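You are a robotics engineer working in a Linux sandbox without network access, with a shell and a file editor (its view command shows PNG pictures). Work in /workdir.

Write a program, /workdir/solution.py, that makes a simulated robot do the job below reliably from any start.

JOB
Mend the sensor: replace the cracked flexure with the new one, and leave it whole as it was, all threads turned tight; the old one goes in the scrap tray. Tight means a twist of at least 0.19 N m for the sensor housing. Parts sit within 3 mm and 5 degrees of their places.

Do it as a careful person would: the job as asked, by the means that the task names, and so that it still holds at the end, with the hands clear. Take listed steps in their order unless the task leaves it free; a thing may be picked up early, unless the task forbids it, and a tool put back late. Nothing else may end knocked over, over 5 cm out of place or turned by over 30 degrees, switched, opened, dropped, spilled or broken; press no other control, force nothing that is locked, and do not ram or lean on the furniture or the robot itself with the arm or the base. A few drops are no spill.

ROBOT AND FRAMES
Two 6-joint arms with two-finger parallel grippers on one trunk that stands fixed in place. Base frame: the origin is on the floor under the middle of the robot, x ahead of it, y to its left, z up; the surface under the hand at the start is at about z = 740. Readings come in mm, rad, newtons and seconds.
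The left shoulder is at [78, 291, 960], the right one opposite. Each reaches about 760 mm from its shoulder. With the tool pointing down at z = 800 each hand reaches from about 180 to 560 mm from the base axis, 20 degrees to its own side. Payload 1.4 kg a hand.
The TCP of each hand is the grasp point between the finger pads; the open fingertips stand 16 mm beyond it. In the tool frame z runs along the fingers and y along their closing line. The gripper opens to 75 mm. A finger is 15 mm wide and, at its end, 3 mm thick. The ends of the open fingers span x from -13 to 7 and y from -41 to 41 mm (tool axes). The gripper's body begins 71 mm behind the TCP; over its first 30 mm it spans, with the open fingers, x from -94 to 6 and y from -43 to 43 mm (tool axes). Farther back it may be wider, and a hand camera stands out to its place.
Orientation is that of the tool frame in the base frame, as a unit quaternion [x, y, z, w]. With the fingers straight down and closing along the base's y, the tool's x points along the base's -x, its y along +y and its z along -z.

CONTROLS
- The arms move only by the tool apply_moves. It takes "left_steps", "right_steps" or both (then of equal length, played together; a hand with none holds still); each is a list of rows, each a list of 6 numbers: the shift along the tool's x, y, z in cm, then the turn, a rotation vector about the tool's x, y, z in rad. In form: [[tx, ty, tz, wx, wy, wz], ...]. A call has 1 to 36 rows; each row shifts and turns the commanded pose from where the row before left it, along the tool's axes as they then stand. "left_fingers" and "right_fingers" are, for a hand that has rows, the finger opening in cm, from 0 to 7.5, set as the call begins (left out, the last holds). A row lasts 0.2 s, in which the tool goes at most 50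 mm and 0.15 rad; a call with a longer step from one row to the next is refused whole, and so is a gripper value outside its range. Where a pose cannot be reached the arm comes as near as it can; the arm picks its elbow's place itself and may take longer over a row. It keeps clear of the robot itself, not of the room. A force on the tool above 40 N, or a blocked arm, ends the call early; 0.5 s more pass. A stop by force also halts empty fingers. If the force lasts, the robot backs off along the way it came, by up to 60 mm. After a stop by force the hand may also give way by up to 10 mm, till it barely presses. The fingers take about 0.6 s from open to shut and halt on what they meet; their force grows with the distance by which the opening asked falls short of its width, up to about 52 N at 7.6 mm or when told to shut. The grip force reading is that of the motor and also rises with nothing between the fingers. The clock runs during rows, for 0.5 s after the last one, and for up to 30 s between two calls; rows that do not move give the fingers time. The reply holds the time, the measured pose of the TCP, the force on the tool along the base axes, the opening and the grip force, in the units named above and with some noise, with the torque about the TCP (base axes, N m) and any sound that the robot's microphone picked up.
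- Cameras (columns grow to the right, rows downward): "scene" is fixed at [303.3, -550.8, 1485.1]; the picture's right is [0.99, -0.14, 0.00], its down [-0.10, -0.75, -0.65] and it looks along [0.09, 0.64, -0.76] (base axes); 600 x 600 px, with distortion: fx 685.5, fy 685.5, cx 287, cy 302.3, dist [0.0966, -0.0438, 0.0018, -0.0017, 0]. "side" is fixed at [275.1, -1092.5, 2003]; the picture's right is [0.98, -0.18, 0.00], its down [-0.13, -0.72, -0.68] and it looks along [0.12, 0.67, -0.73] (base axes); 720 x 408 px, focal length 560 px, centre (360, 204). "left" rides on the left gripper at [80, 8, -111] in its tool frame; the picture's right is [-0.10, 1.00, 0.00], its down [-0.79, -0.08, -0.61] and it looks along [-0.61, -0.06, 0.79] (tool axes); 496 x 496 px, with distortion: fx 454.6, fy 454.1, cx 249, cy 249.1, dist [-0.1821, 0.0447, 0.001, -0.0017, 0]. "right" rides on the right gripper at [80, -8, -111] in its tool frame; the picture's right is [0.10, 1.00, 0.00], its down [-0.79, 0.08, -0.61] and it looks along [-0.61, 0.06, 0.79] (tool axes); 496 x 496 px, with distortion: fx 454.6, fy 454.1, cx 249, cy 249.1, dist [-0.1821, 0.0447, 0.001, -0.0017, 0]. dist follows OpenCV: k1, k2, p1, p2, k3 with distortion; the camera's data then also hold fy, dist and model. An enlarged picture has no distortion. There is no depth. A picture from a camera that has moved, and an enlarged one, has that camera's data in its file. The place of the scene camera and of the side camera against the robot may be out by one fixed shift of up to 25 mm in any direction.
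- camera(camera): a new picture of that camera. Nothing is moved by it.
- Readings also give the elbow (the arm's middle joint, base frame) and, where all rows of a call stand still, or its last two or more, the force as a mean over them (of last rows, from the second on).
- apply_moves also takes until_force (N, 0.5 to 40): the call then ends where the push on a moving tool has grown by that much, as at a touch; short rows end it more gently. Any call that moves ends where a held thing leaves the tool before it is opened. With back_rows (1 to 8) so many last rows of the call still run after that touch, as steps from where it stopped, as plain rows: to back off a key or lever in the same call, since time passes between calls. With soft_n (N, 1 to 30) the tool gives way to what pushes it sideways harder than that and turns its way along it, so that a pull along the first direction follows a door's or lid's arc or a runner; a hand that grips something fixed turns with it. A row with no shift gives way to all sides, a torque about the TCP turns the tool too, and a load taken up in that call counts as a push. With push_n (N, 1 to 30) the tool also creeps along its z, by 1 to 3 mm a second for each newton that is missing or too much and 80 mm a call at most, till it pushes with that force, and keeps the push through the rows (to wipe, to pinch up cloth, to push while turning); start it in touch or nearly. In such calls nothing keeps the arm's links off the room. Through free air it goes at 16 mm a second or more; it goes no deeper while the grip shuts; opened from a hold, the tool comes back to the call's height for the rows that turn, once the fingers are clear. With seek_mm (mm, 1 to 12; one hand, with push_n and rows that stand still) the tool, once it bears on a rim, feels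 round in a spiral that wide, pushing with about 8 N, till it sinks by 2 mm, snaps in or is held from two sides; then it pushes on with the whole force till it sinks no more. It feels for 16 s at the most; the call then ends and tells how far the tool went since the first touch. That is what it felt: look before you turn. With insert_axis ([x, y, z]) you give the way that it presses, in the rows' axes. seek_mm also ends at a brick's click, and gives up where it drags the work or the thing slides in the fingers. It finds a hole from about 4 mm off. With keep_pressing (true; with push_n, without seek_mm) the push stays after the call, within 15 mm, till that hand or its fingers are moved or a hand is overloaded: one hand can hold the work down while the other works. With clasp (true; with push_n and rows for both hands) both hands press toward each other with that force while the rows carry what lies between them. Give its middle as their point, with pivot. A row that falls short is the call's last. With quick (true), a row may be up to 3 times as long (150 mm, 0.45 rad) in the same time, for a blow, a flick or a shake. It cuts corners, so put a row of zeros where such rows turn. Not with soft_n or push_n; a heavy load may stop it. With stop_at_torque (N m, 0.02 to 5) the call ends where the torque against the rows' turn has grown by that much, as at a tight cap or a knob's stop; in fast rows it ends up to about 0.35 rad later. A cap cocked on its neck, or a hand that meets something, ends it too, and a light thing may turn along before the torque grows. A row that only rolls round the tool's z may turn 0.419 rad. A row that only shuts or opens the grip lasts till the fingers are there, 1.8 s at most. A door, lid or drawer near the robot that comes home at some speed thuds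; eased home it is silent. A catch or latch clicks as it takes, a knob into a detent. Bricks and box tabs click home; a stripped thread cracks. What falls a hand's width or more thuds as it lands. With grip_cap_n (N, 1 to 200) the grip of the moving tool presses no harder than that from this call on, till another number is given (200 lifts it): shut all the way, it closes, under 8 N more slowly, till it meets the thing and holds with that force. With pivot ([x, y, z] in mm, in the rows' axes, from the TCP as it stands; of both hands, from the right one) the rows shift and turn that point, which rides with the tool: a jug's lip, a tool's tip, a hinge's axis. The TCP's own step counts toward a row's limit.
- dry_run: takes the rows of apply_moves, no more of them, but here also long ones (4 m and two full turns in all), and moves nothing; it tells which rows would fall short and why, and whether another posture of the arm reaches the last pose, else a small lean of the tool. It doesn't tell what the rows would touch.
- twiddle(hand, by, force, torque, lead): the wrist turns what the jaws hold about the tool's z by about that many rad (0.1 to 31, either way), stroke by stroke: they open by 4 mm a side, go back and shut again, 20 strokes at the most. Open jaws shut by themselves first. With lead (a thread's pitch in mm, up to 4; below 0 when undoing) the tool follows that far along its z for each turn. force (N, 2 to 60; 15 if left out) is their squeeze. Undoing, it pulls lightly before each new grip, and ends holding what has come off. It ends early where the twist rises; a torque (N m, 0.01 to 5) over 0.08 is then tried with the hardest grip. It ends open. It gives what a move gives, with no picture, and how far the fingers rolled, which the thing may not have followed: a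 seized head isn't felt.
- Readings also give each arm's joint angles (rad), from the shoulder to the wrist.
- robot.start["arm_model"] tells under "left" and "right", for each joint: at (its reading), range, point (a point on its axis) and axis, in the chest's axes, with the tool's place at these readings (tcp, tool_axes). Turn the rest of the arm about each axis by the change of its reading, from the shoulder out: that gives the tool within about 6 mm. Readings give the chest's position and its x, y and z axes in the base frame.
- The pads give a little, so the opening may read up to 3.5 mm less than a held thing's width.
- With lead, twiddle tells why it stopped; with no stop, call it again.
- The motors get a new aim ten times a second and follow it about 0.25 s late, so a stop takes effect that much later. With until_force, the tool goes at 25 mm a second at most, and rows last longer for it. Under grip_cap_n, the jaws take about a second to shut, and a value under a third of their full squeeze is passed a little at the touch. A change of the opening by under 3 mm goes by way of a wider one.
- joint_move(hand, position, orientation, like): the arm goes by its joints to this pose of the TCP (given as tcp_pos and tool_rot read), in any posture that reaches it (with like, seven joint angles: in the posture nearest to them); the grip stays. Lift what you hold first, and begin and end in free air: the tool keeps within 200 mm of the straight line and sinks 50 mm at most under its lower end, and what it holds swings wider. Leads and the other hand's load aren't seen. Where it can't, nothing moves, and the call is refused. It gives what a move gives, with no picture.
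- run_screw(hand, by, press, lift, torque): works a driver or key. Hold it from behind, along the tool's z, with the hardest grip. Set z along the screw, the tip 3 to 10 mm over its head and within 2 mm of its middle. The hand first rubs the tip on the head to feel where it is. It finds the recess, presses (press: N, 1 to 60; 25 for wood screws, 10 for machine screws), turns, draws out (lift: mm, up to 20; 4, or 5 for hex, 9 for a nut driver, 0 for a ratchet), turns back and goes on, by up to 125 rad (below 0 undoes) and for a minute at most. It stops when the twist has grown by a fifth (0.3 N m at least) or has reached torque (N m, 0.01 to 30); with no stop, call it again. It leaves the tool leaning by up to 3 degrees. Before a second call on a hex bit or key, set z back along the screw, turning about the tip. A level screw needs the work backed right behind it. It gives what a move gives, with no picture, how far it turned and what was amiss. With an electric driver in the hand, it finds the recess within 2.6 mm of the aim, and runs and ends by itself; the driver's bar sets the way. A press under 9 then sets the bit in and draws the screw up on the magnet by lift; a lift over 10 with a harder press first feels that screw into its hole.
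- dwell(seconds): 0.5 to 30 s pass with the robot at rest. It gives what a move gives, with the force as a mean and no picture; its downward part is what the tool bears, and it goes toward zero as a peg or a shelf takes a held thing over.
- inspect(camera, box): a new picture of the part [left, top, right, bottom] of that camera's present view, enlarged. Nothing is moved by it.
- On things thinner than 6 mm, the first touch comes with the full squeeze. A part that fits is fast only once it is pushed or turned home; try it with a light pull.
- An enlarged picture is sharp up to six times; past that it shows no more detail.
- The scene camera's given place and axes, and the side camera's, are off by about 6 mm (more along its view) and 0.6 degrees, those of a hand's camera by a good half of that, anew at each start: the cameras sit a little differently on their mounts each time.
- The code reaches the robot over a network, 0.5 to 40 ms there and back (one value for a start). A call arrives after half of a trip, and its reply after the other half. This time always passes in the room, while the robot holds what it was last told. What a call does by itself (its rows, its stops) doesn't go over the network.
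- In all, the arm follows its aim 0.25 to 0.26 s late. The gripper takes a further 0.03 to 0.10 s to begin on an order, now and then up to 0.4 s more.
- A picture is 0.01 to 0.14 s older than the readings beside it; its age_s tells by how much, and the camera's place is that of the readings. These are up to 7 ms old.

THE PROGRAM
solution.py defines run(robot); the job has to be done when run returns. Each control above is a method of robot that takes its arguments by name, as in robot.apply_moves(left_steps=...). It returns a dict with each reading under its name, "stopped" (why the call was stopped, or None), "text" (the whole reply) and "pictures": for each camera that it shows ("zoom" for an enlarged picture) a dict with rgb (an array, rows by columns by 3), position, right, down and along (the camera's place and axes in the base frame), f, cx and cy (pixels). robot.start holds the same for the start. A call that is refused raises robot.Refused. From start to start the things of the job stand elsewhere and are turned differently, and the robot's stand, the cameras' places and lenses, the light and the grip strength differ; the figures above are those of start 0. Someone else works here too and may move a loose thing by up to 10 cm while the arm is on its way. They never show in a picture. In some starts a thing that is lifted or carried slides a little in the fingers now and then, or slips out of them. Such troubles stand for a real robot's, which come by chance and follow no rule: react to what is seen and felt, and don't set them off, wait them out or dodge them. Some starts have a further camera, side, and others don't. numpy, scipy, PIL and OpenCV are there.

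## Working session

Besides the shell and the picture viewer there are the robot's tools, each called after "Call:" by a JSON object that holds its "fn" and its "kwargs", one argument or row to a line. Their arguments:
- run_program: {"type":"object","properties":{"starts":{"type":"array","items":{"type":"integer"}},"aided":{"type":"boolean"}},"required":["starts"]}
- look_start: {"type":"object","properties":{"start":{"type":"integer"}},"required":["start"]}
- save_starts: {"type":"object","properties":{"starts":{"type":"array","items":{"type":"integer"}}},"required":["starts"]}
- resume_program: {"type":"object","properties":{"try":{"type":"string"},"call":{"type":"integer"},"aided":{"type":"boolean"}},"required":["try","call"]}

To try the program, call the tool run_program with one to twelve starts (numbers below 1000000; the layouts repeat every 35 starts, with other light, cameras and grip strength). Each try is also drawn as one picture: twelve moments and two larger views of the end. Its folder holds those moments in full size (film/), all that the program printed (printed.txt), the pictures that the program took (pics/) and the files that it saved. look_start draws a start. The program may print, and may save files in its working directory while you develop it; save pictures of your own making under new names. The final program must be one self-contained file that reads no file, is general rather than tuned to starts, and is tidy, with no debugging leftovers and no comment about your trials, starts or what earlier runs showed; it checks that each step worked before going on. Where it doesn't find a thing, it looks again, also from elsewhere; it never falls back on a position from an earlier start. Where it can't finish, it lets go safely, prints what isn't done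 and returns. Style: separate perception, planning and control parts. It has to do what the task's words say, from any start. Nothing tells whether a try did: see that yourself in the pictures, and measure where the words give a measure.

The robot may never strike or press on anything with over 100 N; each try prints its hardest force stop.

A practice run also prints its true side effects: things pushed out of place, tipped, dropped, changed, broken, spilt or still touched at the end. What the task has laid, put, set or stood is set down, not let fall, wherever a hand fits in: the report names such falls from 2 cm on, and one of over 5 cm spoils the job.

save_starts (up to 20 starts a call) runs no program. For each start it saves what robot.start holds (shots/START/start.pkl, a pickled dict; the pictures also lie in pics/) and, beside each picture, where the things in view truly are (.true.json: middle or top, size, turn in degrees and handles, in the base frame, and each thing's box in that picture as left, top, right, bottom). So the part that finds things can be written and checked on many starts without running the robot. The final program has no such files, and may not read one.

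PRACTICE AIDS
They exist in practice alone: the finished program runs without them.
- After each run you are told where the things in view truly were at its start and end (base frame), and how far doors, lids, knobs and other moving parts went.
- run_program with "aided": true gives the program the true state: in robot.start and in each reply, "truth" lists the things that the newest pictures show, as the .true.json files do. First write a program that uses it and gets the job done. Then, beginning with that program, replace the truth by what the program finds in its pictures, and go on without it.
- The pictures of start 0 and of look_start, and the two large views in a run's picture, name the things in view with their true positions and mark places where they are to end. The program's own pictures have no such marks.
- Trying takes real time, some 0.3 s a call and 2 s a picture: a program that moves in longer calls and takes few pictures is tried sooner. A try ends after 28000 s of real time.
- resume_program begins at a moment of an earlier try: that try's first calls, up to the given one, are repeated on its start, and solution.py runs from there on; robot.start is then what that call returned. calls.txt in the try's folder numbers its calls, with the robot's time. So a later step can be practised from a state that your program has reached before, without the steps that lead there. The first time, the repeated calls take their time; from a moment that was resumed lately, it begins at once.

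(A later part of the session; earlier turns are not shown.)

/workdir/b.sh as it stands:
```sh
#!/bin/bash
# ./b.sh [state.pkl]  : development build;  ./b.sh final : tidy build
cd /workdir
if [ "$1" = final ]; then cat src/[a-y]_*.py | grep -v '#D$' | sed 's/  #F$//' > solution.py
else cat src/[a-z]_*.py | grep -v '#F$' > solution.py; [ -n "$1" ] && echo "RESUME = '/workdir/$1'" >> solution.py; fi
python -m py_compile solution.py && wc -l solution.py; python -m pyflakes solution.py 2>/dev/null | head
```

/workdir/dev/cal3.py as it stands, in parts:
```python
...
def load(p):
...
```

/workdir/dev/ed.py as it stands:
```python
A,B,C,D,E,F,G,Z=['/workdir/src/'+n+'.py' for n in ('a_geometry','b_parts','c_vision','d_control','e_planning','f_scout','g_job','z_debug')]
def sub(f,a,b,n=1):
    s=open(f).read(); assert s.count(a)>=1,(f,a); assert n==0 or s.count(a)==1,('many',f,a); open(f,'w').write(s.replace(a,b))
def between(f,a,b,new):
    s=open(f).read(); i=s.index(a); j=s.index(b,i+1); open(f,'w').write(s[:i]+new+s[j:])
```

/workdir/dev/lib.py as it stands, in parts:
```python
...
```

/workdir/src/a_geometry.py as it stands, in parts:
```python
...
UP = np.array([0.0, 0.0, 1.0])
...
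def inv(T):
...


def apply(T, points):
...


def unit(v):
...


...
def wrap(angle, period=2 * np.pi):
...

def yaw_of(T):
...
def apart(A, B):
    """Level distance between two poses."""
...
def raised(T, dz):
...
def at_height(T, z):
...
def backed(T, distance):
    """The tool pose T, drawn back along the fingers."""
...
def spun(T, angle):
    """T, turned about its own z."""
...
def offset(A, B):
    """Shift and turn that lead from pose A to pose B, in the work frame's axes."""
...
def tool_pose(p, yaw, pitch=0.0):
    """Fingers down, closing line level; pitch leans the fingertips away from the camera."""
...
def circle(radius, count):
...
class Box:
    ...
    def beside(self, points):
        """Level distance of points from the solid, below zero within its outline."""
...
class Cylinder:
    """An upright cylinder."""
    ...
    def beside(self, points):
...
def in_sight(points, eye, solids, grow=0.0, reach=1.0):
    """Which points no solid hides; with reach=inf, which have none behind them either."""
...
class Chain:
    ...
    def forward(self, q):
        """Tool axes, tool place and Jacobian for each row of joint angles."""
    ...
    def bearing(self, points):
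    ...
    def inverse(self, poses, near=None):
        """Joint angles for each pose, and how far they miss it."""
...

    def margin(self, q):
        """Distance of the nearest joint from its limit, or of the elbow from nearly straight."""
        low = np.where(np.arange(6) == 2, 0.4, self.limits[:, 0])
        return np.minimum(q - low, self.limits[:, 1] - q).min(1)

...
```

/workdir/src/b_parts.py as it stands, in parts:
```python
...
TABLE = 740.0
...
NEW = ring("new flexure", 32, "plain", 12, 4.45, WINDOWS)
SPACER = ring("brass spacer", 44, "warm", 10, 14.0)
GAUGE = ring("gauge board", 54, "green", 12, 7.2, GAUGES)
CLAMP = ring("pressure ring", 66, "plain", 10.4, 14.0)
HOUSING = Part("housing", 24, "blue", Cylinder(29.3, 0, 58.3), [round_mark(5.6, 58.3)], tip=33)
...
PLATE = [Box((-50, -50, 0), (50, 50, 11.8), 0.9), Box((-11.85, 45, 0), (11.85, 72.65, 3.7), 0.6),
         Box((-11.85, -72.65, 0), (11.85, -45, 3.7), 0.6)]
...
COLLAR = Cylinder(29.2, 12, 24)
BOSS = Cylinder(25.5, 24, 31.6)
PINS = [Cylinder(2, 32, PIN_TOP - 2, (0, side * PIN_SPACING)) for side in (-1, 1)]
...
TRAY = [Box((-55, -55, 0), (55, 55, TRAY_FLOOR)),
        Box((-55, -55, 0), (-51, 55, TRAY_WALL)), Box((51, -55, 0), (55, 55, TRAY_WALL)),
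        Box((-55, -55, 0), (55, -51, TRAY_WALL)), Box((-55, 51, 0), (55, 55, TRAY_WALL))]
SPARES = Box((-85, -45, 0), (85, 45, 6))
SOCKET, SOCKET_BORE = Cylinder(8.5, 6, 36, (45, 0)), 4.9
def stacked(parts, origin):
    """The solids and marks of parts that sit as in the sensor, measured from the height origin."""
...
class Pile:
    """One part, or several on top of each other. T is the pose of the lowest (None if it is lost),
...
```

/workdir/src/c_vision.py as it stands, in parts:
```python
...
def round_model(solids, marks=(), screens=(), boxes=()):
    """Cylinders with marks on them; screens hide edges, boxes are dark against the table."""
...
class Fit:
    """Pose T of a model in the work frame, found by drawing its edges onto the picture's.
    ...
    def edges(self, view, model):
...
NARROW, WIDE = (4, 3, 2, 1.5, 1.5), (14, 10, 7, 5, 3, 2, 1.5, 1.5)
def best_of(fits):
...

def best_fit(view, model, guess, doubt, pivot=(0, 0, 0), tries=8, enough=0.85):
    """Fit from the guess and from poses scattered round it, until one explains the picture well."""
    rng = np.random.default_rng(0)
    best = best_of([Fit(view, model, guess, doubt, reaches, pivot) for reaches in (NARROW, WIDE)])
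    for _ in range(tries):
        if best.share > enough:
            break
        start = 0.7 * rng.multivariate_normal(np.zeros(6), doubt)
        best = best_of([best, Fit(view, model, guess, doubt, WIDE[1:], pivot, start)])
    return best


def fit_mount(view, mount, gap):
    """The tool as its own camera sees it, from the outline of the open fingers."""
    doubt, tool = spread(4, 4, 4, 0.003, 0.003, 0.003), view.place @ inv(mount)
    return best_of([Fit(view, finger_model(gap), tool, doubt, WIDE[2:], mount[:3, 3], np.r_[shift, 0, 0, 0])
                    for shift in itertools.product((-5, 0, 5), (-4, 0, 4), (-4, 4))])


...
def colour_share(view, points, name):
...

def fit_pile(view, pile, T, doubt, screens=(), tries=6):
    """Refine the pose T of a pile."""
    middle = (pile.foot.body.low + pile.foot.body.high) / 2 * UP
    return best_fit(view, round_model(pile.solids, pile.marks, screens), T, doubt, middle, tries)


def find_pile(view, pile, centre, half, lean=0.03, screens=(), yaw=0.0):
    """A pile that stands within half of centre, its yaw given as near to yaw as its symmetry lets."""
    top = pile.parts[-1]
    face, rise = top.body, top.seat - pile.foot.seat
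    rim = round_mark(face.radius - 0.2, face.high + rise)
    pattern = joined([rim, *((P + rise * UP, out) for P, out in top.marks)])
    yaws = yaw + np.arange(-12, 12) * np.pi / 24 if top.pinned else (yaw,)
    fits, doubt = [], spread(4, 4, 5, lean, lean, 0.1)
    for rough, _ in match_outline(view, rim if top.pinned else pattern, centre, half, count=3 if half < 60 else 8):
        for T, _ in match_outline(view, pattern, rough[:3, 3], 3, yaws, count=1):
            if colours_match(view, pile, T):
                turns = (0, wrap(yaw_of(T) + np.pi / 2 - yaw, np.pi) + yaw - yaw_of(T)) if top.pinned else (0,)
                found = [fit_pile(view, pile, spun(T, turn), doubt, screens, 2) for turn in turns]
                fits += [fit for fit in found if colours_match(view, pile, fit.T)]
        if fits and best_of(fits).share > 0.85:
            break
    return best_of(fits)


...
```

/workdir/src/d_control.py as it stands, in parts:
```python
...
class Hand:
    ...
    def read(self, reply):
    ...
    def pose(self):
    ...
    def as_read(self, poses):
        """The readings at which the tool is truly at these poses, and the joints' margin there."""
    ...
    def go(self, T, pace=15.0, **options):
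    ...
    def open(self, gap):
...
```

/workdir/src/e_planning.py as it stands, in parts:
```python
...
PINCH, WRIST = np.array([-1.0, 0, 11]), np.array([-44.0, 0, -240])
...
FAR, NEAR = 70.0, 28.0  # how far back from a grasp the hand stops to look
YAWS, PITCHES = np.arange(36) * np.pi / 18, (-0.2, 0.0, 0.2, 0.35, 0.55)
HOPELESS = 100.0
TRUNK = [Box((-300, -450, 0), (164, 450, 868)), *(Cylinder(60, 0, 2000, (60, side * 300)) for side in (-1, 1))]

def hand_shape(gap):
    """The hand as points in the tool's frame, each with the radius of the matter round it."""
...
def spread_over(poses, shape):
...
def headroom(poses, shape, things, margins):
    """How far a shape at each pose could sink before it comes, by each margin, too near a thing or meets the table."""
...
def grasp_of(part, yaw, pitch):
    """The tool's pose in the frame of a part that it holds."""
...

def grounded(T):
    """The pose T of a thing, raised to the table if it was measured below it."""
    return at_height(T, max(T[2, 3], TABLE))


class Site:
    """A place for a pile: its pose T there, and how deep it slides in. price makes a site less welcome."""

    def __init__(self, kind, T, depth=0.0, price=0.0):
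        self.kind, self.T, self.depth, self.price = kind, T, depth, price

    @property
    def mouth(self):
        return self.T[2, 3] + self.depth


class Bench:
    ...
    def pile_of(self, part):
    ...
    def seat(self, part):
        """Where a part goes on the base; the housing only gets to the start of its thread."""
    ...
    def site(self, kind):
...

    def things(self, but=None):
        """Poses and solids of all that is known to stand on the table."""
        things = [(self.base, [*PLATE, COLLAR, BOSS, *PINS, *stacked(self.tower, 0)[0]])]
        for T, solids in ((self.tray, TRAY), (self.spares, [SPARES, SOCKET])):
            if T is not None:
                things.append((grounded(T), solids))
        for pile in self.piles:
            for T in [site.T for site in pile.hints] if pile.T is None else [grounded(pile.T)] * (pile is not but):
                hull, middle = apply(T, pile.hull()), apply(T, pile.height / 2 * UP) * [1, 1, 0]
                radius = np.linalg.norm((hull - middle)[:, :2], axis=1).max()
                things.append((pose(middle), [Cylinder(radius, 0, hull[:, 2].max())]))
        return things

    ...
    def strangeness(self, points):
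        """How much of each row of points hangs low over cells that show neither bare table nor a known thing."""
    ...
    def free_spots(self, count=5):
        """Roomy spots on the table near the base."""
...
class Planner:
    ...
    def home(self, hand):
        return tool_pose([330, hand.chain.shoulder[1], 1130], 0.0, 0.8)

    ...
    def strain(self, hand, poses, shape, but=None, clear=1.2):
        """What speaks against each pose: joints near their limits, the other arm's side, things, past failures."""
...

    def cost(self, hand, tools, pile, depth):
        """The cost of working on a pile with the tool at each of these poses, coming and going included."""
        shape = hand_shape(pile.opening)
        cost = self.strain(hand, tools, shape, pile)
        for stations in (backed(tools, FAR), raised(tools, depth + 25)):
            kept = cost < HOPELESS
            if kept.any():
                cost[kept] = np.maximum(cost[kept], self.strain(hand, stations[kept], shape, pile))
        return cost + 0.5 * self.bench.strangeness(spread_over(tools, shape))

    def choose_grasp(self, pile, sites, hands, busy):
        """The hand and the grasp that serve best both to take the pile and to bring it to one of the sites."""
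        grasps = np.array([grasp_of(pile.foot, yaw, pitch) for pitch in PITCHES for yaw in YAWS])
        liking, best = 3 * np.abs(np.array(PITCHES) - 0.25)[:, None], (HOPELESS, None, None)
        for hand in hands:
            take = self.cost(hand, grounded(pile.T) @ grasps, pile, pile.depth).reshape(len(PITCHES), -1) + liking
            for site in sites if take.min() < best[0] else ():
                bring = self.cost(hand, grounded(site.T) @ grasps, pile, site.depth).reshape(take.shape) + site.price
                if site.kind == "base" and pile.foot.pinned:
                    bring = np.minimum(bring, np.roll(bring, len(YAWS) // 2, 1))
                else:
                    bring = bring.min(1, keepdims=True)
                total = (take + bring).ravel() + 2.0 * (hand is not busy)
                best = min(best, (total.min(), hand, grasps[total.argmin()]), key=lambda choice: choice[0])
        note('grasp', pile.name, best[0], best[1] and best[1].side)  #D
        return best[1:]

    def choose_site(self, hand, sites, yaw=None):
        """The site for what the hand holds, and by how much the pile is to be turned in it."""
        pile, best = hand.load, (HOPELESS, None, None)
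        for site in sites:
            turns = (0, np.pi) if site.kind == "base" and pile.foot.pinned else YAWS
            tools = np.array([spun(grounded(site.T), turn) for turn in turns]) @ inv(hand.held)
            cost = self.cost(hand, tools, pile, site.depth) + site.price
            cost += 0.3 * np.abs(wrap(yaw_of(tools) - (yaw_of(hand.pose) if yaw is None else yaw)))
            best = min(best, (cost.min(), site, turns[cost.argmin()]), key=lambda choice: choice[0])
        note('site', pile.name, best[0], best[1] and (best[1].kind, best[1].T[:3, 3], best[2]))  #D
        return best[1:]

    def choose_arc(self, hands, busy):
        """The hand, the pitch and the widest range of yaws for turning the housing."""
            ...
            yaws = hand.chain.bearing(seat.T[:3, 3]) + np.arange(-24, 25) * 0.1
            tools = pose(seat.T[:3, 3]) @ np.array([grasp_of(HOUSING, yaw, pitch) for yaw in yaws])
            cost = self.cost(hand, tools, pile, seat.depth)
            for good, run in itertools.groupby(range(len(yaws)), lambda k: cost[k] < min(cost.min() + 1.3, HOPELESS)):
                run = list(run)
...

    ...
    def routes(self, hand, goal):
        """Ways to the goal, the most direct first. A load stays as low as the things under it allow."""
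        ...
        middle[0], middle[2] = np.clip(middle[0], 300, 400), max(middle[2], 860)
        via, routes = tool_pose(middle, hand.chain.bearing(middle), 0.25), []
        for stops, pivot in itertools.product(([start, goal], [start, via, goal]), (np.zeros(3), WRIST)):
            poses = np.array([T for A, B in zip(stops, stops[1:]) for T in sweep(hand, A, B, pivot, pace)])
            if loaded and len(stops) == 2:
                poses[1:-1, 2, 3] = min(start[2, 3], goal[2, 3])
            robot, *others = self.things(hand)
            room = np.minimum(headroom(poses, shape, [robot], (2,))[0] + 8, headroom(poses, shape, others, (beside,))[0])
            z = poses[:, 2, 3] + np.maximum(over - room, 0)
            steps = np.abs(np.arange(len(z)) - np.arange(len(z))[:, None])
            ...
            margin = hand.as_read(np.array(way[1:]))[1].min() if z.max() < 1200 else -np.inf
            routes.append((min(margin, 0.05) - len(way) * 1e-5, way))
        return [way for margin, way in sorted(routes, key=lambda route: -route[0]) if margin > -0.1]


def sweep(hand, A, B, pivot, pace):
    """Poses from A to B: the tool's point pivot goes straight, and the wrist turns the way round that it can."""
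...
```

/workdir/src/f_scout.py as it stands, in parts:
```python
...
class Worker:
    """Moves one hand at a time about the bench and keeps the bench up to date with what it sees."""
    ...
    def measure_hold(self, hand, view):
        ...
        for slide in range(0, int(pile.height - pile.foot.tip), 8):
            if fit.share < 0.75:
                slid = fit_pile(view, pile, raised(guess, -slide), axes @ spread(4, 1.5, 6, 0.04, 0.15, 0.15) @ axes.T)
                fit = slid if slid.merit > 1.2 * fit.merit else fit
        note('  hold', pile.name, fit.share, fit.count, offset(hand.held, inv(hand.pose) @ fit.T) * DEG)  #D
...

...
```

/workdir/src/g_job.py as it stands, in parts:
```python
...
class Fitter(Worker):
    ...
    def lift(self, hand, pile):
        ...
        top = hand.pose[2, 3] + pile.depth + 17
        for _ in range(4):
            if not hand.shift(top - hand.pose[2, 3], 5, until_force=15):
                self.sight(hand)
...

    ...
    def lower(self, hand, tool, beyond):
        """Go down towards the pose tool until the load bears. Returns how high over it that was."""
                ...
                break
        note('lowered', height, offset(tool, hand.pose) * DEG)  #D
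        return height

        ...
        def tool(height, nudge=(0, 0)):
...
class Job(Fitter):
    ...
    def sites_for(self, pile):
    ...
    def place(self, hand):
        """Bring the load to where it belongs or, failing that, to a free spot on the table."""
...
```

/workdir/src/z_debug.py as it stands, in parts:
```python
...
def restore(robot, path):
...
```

```bash
cd /workdir && cat > /tmp/e.py <<'EOF'
exec(open('/workdir/dev/ed.py').read())
# A: supports
between(E,'def grounded(T):','class Site:','')
sub(E,'''    def things(self, but=None):
        """Poses''','''    def fixtures(self):
        """Poses and solids of the base, the tray and the spares board, as far as they are found."""
        found = [(self.base, [*PLATE, COLLAR, BOSS, *PINS, *stacked(self.tower, 0)[0]]),
                 (self.tray, TRAY), (self.spares, [SPARES, SOCKET])]
        return [(at_height(T, TABLE), solids) for T, solids in found if T is not None]

    def grounded(self, T):
        """The pose T of a pile, raised onto what it stands on if it was measured lower."""
        floors = [solids[0].top for F, solids in self.fixtures() if solids[0].beside(apply(inv(F), T[:3, 3])) < 0]
        return at_height(T, max(T[2, 3], TABLE + max(floors, default=0)))

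    def things(self, but=None):
        """Poses''')
between(E,'        things = [(self.base, [*PLATE','        for pile in self.piles:','''        things = self.fixtures()
''')
sub(E,'[grounded(pile.T)]','[self.grounded(pile.T)]')
sub(E,'self.cost(hand, grounded(pile.T) @ grasps, pile, pile.depth)','self.cost(hand, pile, self.bench.grounded(pile.T), grasps, pile.depth)')
sub(E,'self.cost(hand, grounded(site.T) @ grasps, pile, site.depth)','self.cost(hand, pile, self.bench.grounded(site.T), grasps, site.depth)')
between(E,'            tools = np.array([spun(grounded(site.T)','            best = min(best, (cost.min(), site','''            grasps = np.array([spun(pose(3 * UP), turn) for turn in turns]) @ inv(hand.held)
            cost = self.cost(hand, pile, self.bench.grounded(site.T), grasps, site.depth) + site.price
            cost += 0.3 * np.abs(wrap(yaw_of(site.T @ grasps) - (yaw_of(hand.pose) if yaw is None else yaw)))
''')
sub(E,'''            tools = pose(seat.T[:3, 3]) @ np.array([grasp_of(HOUSING, yaw, pitch) for yaw in yaws])
            cost = self.cost(hand, tools, pile, seat.depth)''','''            grasps = np.array([grasp_of(HOUSING, yaw, pitch) for yaw in yaws])
            cost = self.cost(hand, pile, pose(seat.T[:3, 3]), grasps, seat.depth)''')
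# D: sight lines
between(E,'    def cost(self, hand, tools, pile, depth):','    def choose_grasp(','''    def cost(self, hand, pile, T, grasps, depth):
        """The cost of each grasp for working on a pile at the pose T, coming, looking and going included."""
        shape, tools = hand_shape(pile.opening), T @ grasps
        cost = self.strain(hand, tools, shape, pile)
        for stations in (backed(tools, FAR), raised(tools, depth + 25)):
            kept = cost < HOPELESS
            if kept.any():
                cost[kept] = np.maximum(cost[kept], self.strain(hand, stations[kept], shape, pile))
        target, eyes = apply(T, pile.foot.body.high * UP), (backed(tools, 40) @ hand.mount)[:, :3, 3]
        for F, solids in self.bench.things(pile):
            aside = [solid for solid in solids if solid.beside(apply(inv(F), target)) > 22]
            cost += 5 * ~in_sight(apply(inv(F), eyes), apply(inv(F), target), [s for s in aside if s.top + F[2, 3] > target[2] + 15], 12)
        return cost + 0.5 * self.bench.strangeness(spread_over(tools, shape))

''')
# B: joint route
between(E,'        via, routes = tool_pose(middle','            robot, *others','''        via, routes = tool_pose(middle, hand.chain.bearing(middle), 0.25), []
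        direct = [np.array(sweep(hand, start, goal, pivot, pace)) for pivot in (np.zeros(3), WRIST)]
        for poses in direct * loaded:
            poses[1:-1, 2, 3] = min(start[2, 3], goal[2, 3])
        round_about = [np.array(sweep(hand, start, via, pivot, pace) + sweep(hand, via, goal, pivot, pace))
                       for pivot in (np.zeros(3), WRIST)]
        for rank, poses in enumerate([*direct, hand.chain.between(start, goal, pace), *round_about]):
''')
sub(E,'routes.append((min(margin, 0.05) - len(way) * 1e-5, way))','routes.append((min(margin, 0.05) - 1e-3 * (rank > 1) - 1e-5 * len(way), way))')
sub(A,'''    def margin(self, q):''','''    def between(self, A, B, pace):
        """Poses from A to B, with all joints turning evenly."""
        ends = np.array([A, B])
        first, last = self.inverse(ends, self.inverse(ends)[0])[0]
        R, p, _ = self.forward(np.linspace(first, last, int(np.abs(last - first) @ [400, 400, 300, 250, 200, 80] / pace / 1.5) + 2))
        return np.array([A, *map(pose, p[1:-1], R[1:-1]), B])

    def margin(self, q):''')
# C: the green band
between(C,'def best_fit(','def fit_mount(','''def best_fit(view, model, guess, doubt, pivot=(0, 0, 0), tries=8, enough=0.85, credit=lambda T: 1.0):
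    """Fit from the guess and from poses scattered round it, until one explains the picture well.

    credit rates a pose by other signs than the edges.
    """
    rng, best = np.random.default_rng(0), None
    scattered = ((WIDE[1:], 0.7 * rng.multivariate_normal(np.zeros(6), doubt)) for _ in range(tries))
    for reaches, start in [(NARROW, np.zeros(6)), (WIDE, np.zeros(6)), *scattered]:
        if start.any() and best.share > enough:
            break
        fit = Fit(view, model, guess, doubt, reaches, pivot, start)
        fit.share *= credit(fit.T)
        best = best_of([best or fit, fit])
    return best


''')
between(C,'def fit_pile(','def find_pile(','''def fit_pile(view, pile, T, doubt, screens=(), tries=6):
    """Refine the pose T of a pile. In a stack, the gauge board's green band tells the rings' edges apart."""
    def credit(T):
        if GAUGE not in pile.parts or len(pile.parts) == 1:
            return 1.0
        out, height = circle(1.0, 40), GAUGE.seat - pile.foot.seat
        out = out[out @ unit(apply(inv(T), view.place[:3, 3])) > 0.25]
        band = np.vstack([out * GAUGE.body.radius + (height + z) * UP for z in (3, 9)])
        return 0.55 + 0.6 * np.nan_to_num(colour_share(view, apply(T, band), "green"), nan=0.75)

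    middle = (pile.foot.body.low + pile.foot.body.high) / 2 * UP
    return best_fit(view, round_model(pile.solids, pile.marks, screens), T, doubt, middle, tries, credit=credit)


''')
sub(F,'if fit.share < 0.75:\n                slid','if fit.share < 0.7:\n                slid')
sub(F,'slid.merit > 1.2 * fit.merit','slid.merit > 1.4 * fit.merit')
# E: lowering
between(G,'        for _ in range(4):\n            before','        note(\'lowered\'','''        for force in (8, 10, 13, 13, 13):
            before = hand.pose[2, 3]
            touched = hand.go(raised(tool, -beyond), 3, until_force=force)
            height = hand.pose[2, 3] - tool[2, 3]
            if not touched or height < 3 or (before - hand.pose[2, 3] < 2 and force > 10):
                break
''')
EOF
python /tmp/e.py && ./b.sh && cat > /tmp/p.py <<'E'
exec(open('/workdir/dev/lib.py').read())
import os
def states(run): return sorted(int(f[:-4]) for f in os.listdir(f'runs/{run}/states'))
note=print
for run,k in (('021_start0',-3),('021_start6',-3),('021_start9',-3),('021_start1',-2),('021_start5',-2)):
    job=restore(None,f'runs/{run}/states/{states(run)[k]}.pkl'); h=[h for h in job.hands if h.load][0]
    job.planner.choose_site(h,job.sites_for(h.load) or job.bench.free_spots())
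job=restore(None,f'runs/021_start11/states/{states("021_start11")[-1]}.pkl'); p=job.bench.pile_of(NEW); t=time.time()
print(p.T[:3,3], job.bench.spares[:3,3]); job.planner.choose_grasp(p,job.sites_for(p),job.hands,job.busy); print(time.time()-t)
job=restore(None,f'runs/021_start8/states/{states("021_start8")[-1]}.pkl'); h=job.hands[0]; t=time.time()
print([ (len(w), h.as_read(np.array(w))[1].min()) for w in job.planner.routes(h,job.planner.home(h))], time.time()-t)
# stack holds
class H: pass
w=Worker.__new__(Worker); note=lambda *a:None; show=note; keep=note
for f in sorted(glob.glob('runs/021_start*/views/*_sight.pkl')):
    d,m=pickle.load(open(f,'rb'))
    if m['load'] and len(m['load'])==3:
        n=int(f.split('/')[-1][:4])
        if ('start10' in f and n>204) or (f[14:16] in ('0/','6/','9/') and n>129): continue
        v,m=kept(f); h=H(); h.load=Pile([SPACER,GAUGE,CLAMP],None); h.pose=m['tool']; h.held=m['held']; t=time.time()
        fit=w.measure_hold(h,v); print(f[14:16],n,round(fit.share,2),(offset(m['held'],h.held)*DEG).round(1),round(h.held[2,3],1),round(time.time()-t,1))
E
python /tmp/p.py
```

```text
2003 solution.py
site brass spacer + gauge board + pressure ring 2.333796684058557 ('table', array([252.97,  -5.61, 740.  ]), np.float64(0.8726646259971648))
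site brass spacer + gauge board + pressure ring 1.4069102368389128 ('table', array([355.71,  99.42, 740.  ]), np.float64(0.0))
site brass spacer + gauge board + pressure ring 2.4180071001479404 ('table', array([476.3, 201.7, 740. ]), np.float64(0.0))Traceback (most recent call last):
  File "/tmp/p.py", line 6, in <module>
    job=restore(None,f'runs/{run}/states/{states(run)[k]}.pkl'); h=[h for h in job.hands if h.load][0]
                                                                   ~~~~~~~~~~~~~~~~~~~~~~~~~~~~~~~~^^^
IndexError: list index out of range
```

```bash
cd /workdir && sed -i "s/('021_start1',-2),('021_start5',-2)/('021_start1',-1),('021_start5',-1)/" /tmp/p.py && python /tmp/p.py | tail -n +4
```

```text
site cracked flexure 100.0 None
site cracked flexure 0.02861040001507968 ('tray', array([445.15, 194.6 , 740.22]), np.float64(6.1086523819801535))
[384.93 -74.67 747.8 ] [385.99 -47.64 743.42]
grasp new flexure 1.9619546686611455 left
0.38633108139038086
[] 0.028142213821411133
0/ 117 0.96 [-0.   0.1 -1.4  0.2 -0.2  0.7] 18.8 0.1
0/ 120 0.92 [ 0.  -0.  -0.2  0.  -0.1  0.1] 18.6 0.1
0/ 123 0.91 [ 0.1  0.  -0.1  0.1  0.   0. ] 18.5 0.1
0/ 126 0.9 [-0.  -0.   0.  -0.1 -0.  -0. ] 18.5 0.1
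0/ 129 0.94 [0.  0.  0.  0.1 0.  0.1] 18.5 0.1
1/ 125 0.9 [ 0.   0.1 -1.1  0.3 -0.1  0.7] 19.4 0.0
1/ 128 0.87 [ 0.1  0.  -0.1  0.   0.1  0.2] 19.3 0.0
10 116 0.7 [-0.2  0.3 -0.3 -0.1 -0.9 -0.4] 20.4 0.0
10 119 0.74 [-0.1  0.1 -0.1 -0.1 -0.3  1.1] 26.5 0.0
10 192 0.88 [ 0.7  0.  -0.5 -0.2  0.4 -0. ] 20.1 0.0
10 195 0.72 [-0.2  0.   0.5 -0.2 -0.3  0.4] 20.5 0.1
10 197 0.75 [-1.4  0.  -9.8 -1.2  1.  -5.7] 20.6 0.2
10 204 0.7 [ -1.4   0.  -10.   -1.2   1.9  -5.6] 20.5 0.2
11 122 0.75 [-0.2  0.   0.7 -0.3 -2.  -0.1] 21.5 0.0
11 125 0.88 [ 0.3 -0.2 -0.4  0.2  0.2  0.2] 19.0 0.0
2/ 139 0.71 [-0.7  0.1 -0.5 -0.3 -1.4  0.2] 22.8 0.0
2/ 142 0.92 [ 0.1  0.1 -0.2  0.2  0.1  1.2] 21.0 0.0
3/ 121 0.77 [-0.9 -0.1 -0.8 -0.1 -2.  -0.4] 21.2 0.1
3/ 124 0.76 [-0.1 -0.1 -0.   0.4  0.   0.7] 21.2 0.1
3/ 187 0.88 [ 0.5 -0.  -0.4  0.1  0.1  0.5] 19.6 0.0
3/ 190 0.87 [-0.1  0.1  0.1 -0.2  0.  -0.5] 19.7 0.0
3/ 192 0.87 [-0.1 -0.   0.1  0.  -0.1 -0.2] 19.8 0.0
4/ 127 0.84 [-0.2 -0.  -0.7 -0.  -1.1  0. ] 19.8 0.0
4/ 130 0.96 [ 0.1 -0.   0.  -0.1  0.2  0.1] 19.2 0.0
4/ 303 0.88 [ 0.4  0.1 -0.1 -0.1 -0.2 -1.1] 19.1 0.0
4/ 306 0.87 [ 0.6  0.  -0.7 -0.   0.4 -0. ] 18.4 0.0
4/ 308 0.9 [ 0.2 -0.  -0.3  0.1 -0.1 -0.1] 18.1 0.0
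5/ 117 0.89 [ 0.3  0.  -0.7 -0.3 -0.1  0.2] 19.4 0.0
5/ 120 0.92 [ 0.4 -0.  -0.9  0.2  0.7  0.1] 18.5 0.0
6/ 127 0.95 [-0.3  0.  -1.3  0.1 -0.4  0.2] 17.9 0.0
7/ 116 0.73 [ 0.   0.2 -0.8  0.1 -0.9 -0.1] 19.9 0.1
7/ 119 0.87 [-2.1  0.5 -9.4 -0.2  0.5  1.9] 19.4 0.2
7/ 179 0.96 [ 0.3  0.1 -0.9 -0.   0.4  0. ] 18.6 0.0
7/ 182 0.94 [-0.   0.  -0.2  0.1 -0.2  0.3] 18.4 0.0
7/ 184 0.95 [-0.1  0.   0.1 -0.1 -0.1 -0.5] 18.5 0.0
9/ 121 0.73 [-0.4 -0.1  0.1 -0.1 -0.4 -0.7] 20.1 0.0
9/ 124 0.84 [-0.1  0.1  0.  -0.2 -0.1 -0.3] 18.2 0.0
9/ 127 0.81 [ 0.1  0.  -0.1  0.3  0.1  0.3] 18.1 0.0
```

```bash
cd /workdir && cat > /tmp/p.py <<'E'
exec(open('/workdir/dev/lib.py').read())
import os
def states(run): return sorted(int(f[:-4]) for f in os.listdir(f'runs/{run}/states'))
note=print
job=restore(None,f'runs/021_start1/states/{states("021_start1")[-1]}.pkl'); b=job.bench; pl=job.planner; h=[h for h in job.hands if h.load][0]
print(h.side,'tray',b.tray[:3,3],np.degrees(yaw_of(b.tray)),'base',b.base[:3,3], 'held',offset(np.eye(4),inv(h.held))*DEG)
site=b.site('tray'); tools=np.array([spun(raised(b.grounded(site.T),3),t) for t in YAWS])@inv(h.held); sh=hand_shape(h.load.opening)
print('margin',h.as_read(tools)[1]); print(np.degrees(yaw_of(tools)).round())
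for k,th in enumerate(pl.things(h,h.load)): print(k,th[0][:3,3],headroom(tools,sh,[th],(3,))[0].round())
job=restore(None,f'runs/021_start8/states/{states("021_start8")[-1]}.pkl'); h=job.hands[0]; t=time.time()
W=h.chain.between(h.pose,job.planner.home(h),30); print(h.pose[:3,3],h.joints); print(h.as_read(W)[1]); print(W[:,:3,3].round().tolist())
print(headroom(W,hand_shape(75),job.planner.things(h)[:1],(2,)))
E
python /tmp/p.py
```

```text
right tray [440.48 151.5  727.84] 61.455203068369734 base [380.42  -0.16 740.  ] held [   0.79    1.54   19.59   96.62 -141.07    9.71]
margin [-30.06 -32.58 -35.89  -8.76   0.07  -0.1   -0.29  -0.48  -0.68  -0.88  -1.09  -0.89  -0.69  -0.5   -0.3   -0.11   0.08  -7.97 -35.05 -32.4  -30.04 -27.18 -27.64 -27.96 -28.18 -28.35 -28.46 -28.52
 -28.55 -28.53 -28.46 -28.36 -28.2  -27.98 -27.66 -27.2 ]
[ 130.  140.  150.  160.  170. -180. -170. -160. -150. -140. -130. -120. -110. -100.  -90.  -80.  -70.  -60.  -50.  -40.  -30.  -20.  -10.    0.   10.   20.   30.   40.   50.   60.   70.   80.   90.
  100.  110.  120.]
0 [25.95 -2.34 -3.09] [10. 10. 10. 10. 10. 10. 10. 10. 10. 10. 10. 10. 10. 10. 10. 10. 10. 10. 10. 10. 10. 10. 10. 10. 10. 10. 10. 10. 10. 10. 10. 10. 10. 10. 10. 10.]
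1 [380.42  -0.16 740.  ] [10. 10. 10. 10. 10. 10. 10. 10. 10. 10. 10. 10. 10. 10. 10. 10. 10. 10. 10. 10. 10. 10. 10. 10. 10. 10. 10. 10. 10. 10. 10. 10. 10. 10. 10. 10.]
2 [440.48 151.5  740.  ] [6. 6. 6. 6. 6. 6. 6. 6. 6. 6. 6. 6. 6. 6. 6. 6. 6. 6. 6. 6. 6. 6. 6. 6. 6. 6. 6. 6. 6. 6. 6. 6. 6. 6. 6. 6.]
3 [ 296.56 -191.98  740.  ] [10. 10. 10. 10. 10. 10. 10. 10. 10. 10. 10. 10. 10. 10. 10. 10. 10. 10. 10. 10. 10. 10. 10. 10. 10. 10. 10. 10. 10. 10. 10. 10. 10. 10. 10. 10.]
4 [ 228.04 -180.02    0.  ] [10. 10. 10. 10. 10. 10. 10. 10. 10. 10. 10. 10. 10. 10. 10. 10. 10. 10. 10. 10. 10. 10. 10. 10. 10. 10. 10. 10. 10. 10. 10. 10. 10. 10. 10. 10.]
5 [ 341.5  -189.59    0.  ] [10. 10. 10. 10. 10. 10. 10. 10. 10. 10. 10. 10. 10. 10. 10. 10. 10. 10. 10. 10. 10. 10. 10. 10. 10. 10. 10. 10. 10. 10. 10. 10. 10. 10. 10. 10.]
6 [271.84  89.41   0.  ] [10. 10. 10. 10. 10. 10. 10. 10. 10. 10. 10. 10. 10. 10. 10. 10. 10. 10. 10. 10. 10. 10. 10. 10. 10. 10. 10. 10. 10. 10. 10. 10. 10. 10. 10. 10.]
7 [ 451.86 -117.71    0.  ] [10. 10. 10. 10. 10. 10. 10. 10. 10. 10. 10. 10. 10. 10. 10. 10. 10. 10. 10. 10. 10. 10. 10. 10. 10. 10. 10. 10. 10. 10. 10. 10. 10. 10. 10. 10.]
[ 417.6  -121.39  857.19] [ 0.87  0.94  0.92  0.88  1.47 -0.33]
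[0.51 0.53 0.54 0.56 0.58 0.6  0.6  0.59 0.59 0.58 0.57 0.57 0.56 0.56 0.55 0.55 0.54 0.54 0.53 0.53 0.53 0.52 0.52 0.51 0.51 0.51 0.51 0.5  0.5  0.5  0.5  0.49 0.49 0.49]
[[418.0, -121.0, 857.0], [427.0, -110.0, 873.0], [436.0, -99.0, 888.0], [444.0, -86.0, 902.0], [451.0, -73.0, 917.0], [457.0, -60.0, 931.0], [463.0, -46.0, 945.0], [467.0, -32.0, 959.0], [471.0, -17.0, 972.0], [474.0, -2.0, 985.0], [476.0, 13.0, 997.0], [477.0, 28.0, 1009.0], [477.0, 43.0, 1021.0], [476.0, 58.0, 1032.0], [475.0, 74.0, 1042.0], [472.0, 89.0, 1052.0], [469.0, 104.0, 1061.0], [465.0, 119.0, 1070.0], [460.0, 133.0, 1078.0], [455.0, 147.0, 1086.0], [449.0, 161.0, 1093.0], [442.0, 175.0, 1100.0], [435.0, 188.0, 1105.0], [427.0, 201.0, 1111.0], [419.0, 213.0, 1115.0], [410.0, 225.0, 1119.0], [401.0, 236.0, 1123.0], [391.0, 247.0, 1126.0], [381.0, 257.0, 1128.0], [371.0, 267.0, 1130.0], [361.0, 276.0, 1131.0], [351.0, 285.0, 1131.0], [340.0, 293.0, 1131.0], [330.0, 300.0, 1130.0]]
[[  99.76  115.    129.92  144.61  159.04  173.18  187.    200.48  213.59  226.32  238.62  250.5   261.91  272.85  283.3   293.24  302.65  311.52  319.83  327.59  334.76  341.36  347.37  352.79
   357.61  361.83  365.45  368.48  370.91  283.24  274.48  272.84  270.62 -858.02]]
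```

```bash
cd /workdir && cat > /tmp/e.py <<'EOF'
exec(open('/workdir/dev/ed.py').read())
sub(E,'Cylinder(60, 0, 2000,','Cylinder(60, 0, 1060,')
sub(E,'return tool_pose([330, hand.chain.shoulder[1], 1130], 0.0, 0.8)','return hand.trunk @ tool_pose([330, hand.chain.shoulder[1], 1130], 0.0, 0.8)')
EOF
python /tmp/e.py && ./b.sh
```

```text
2003 solution.py
```

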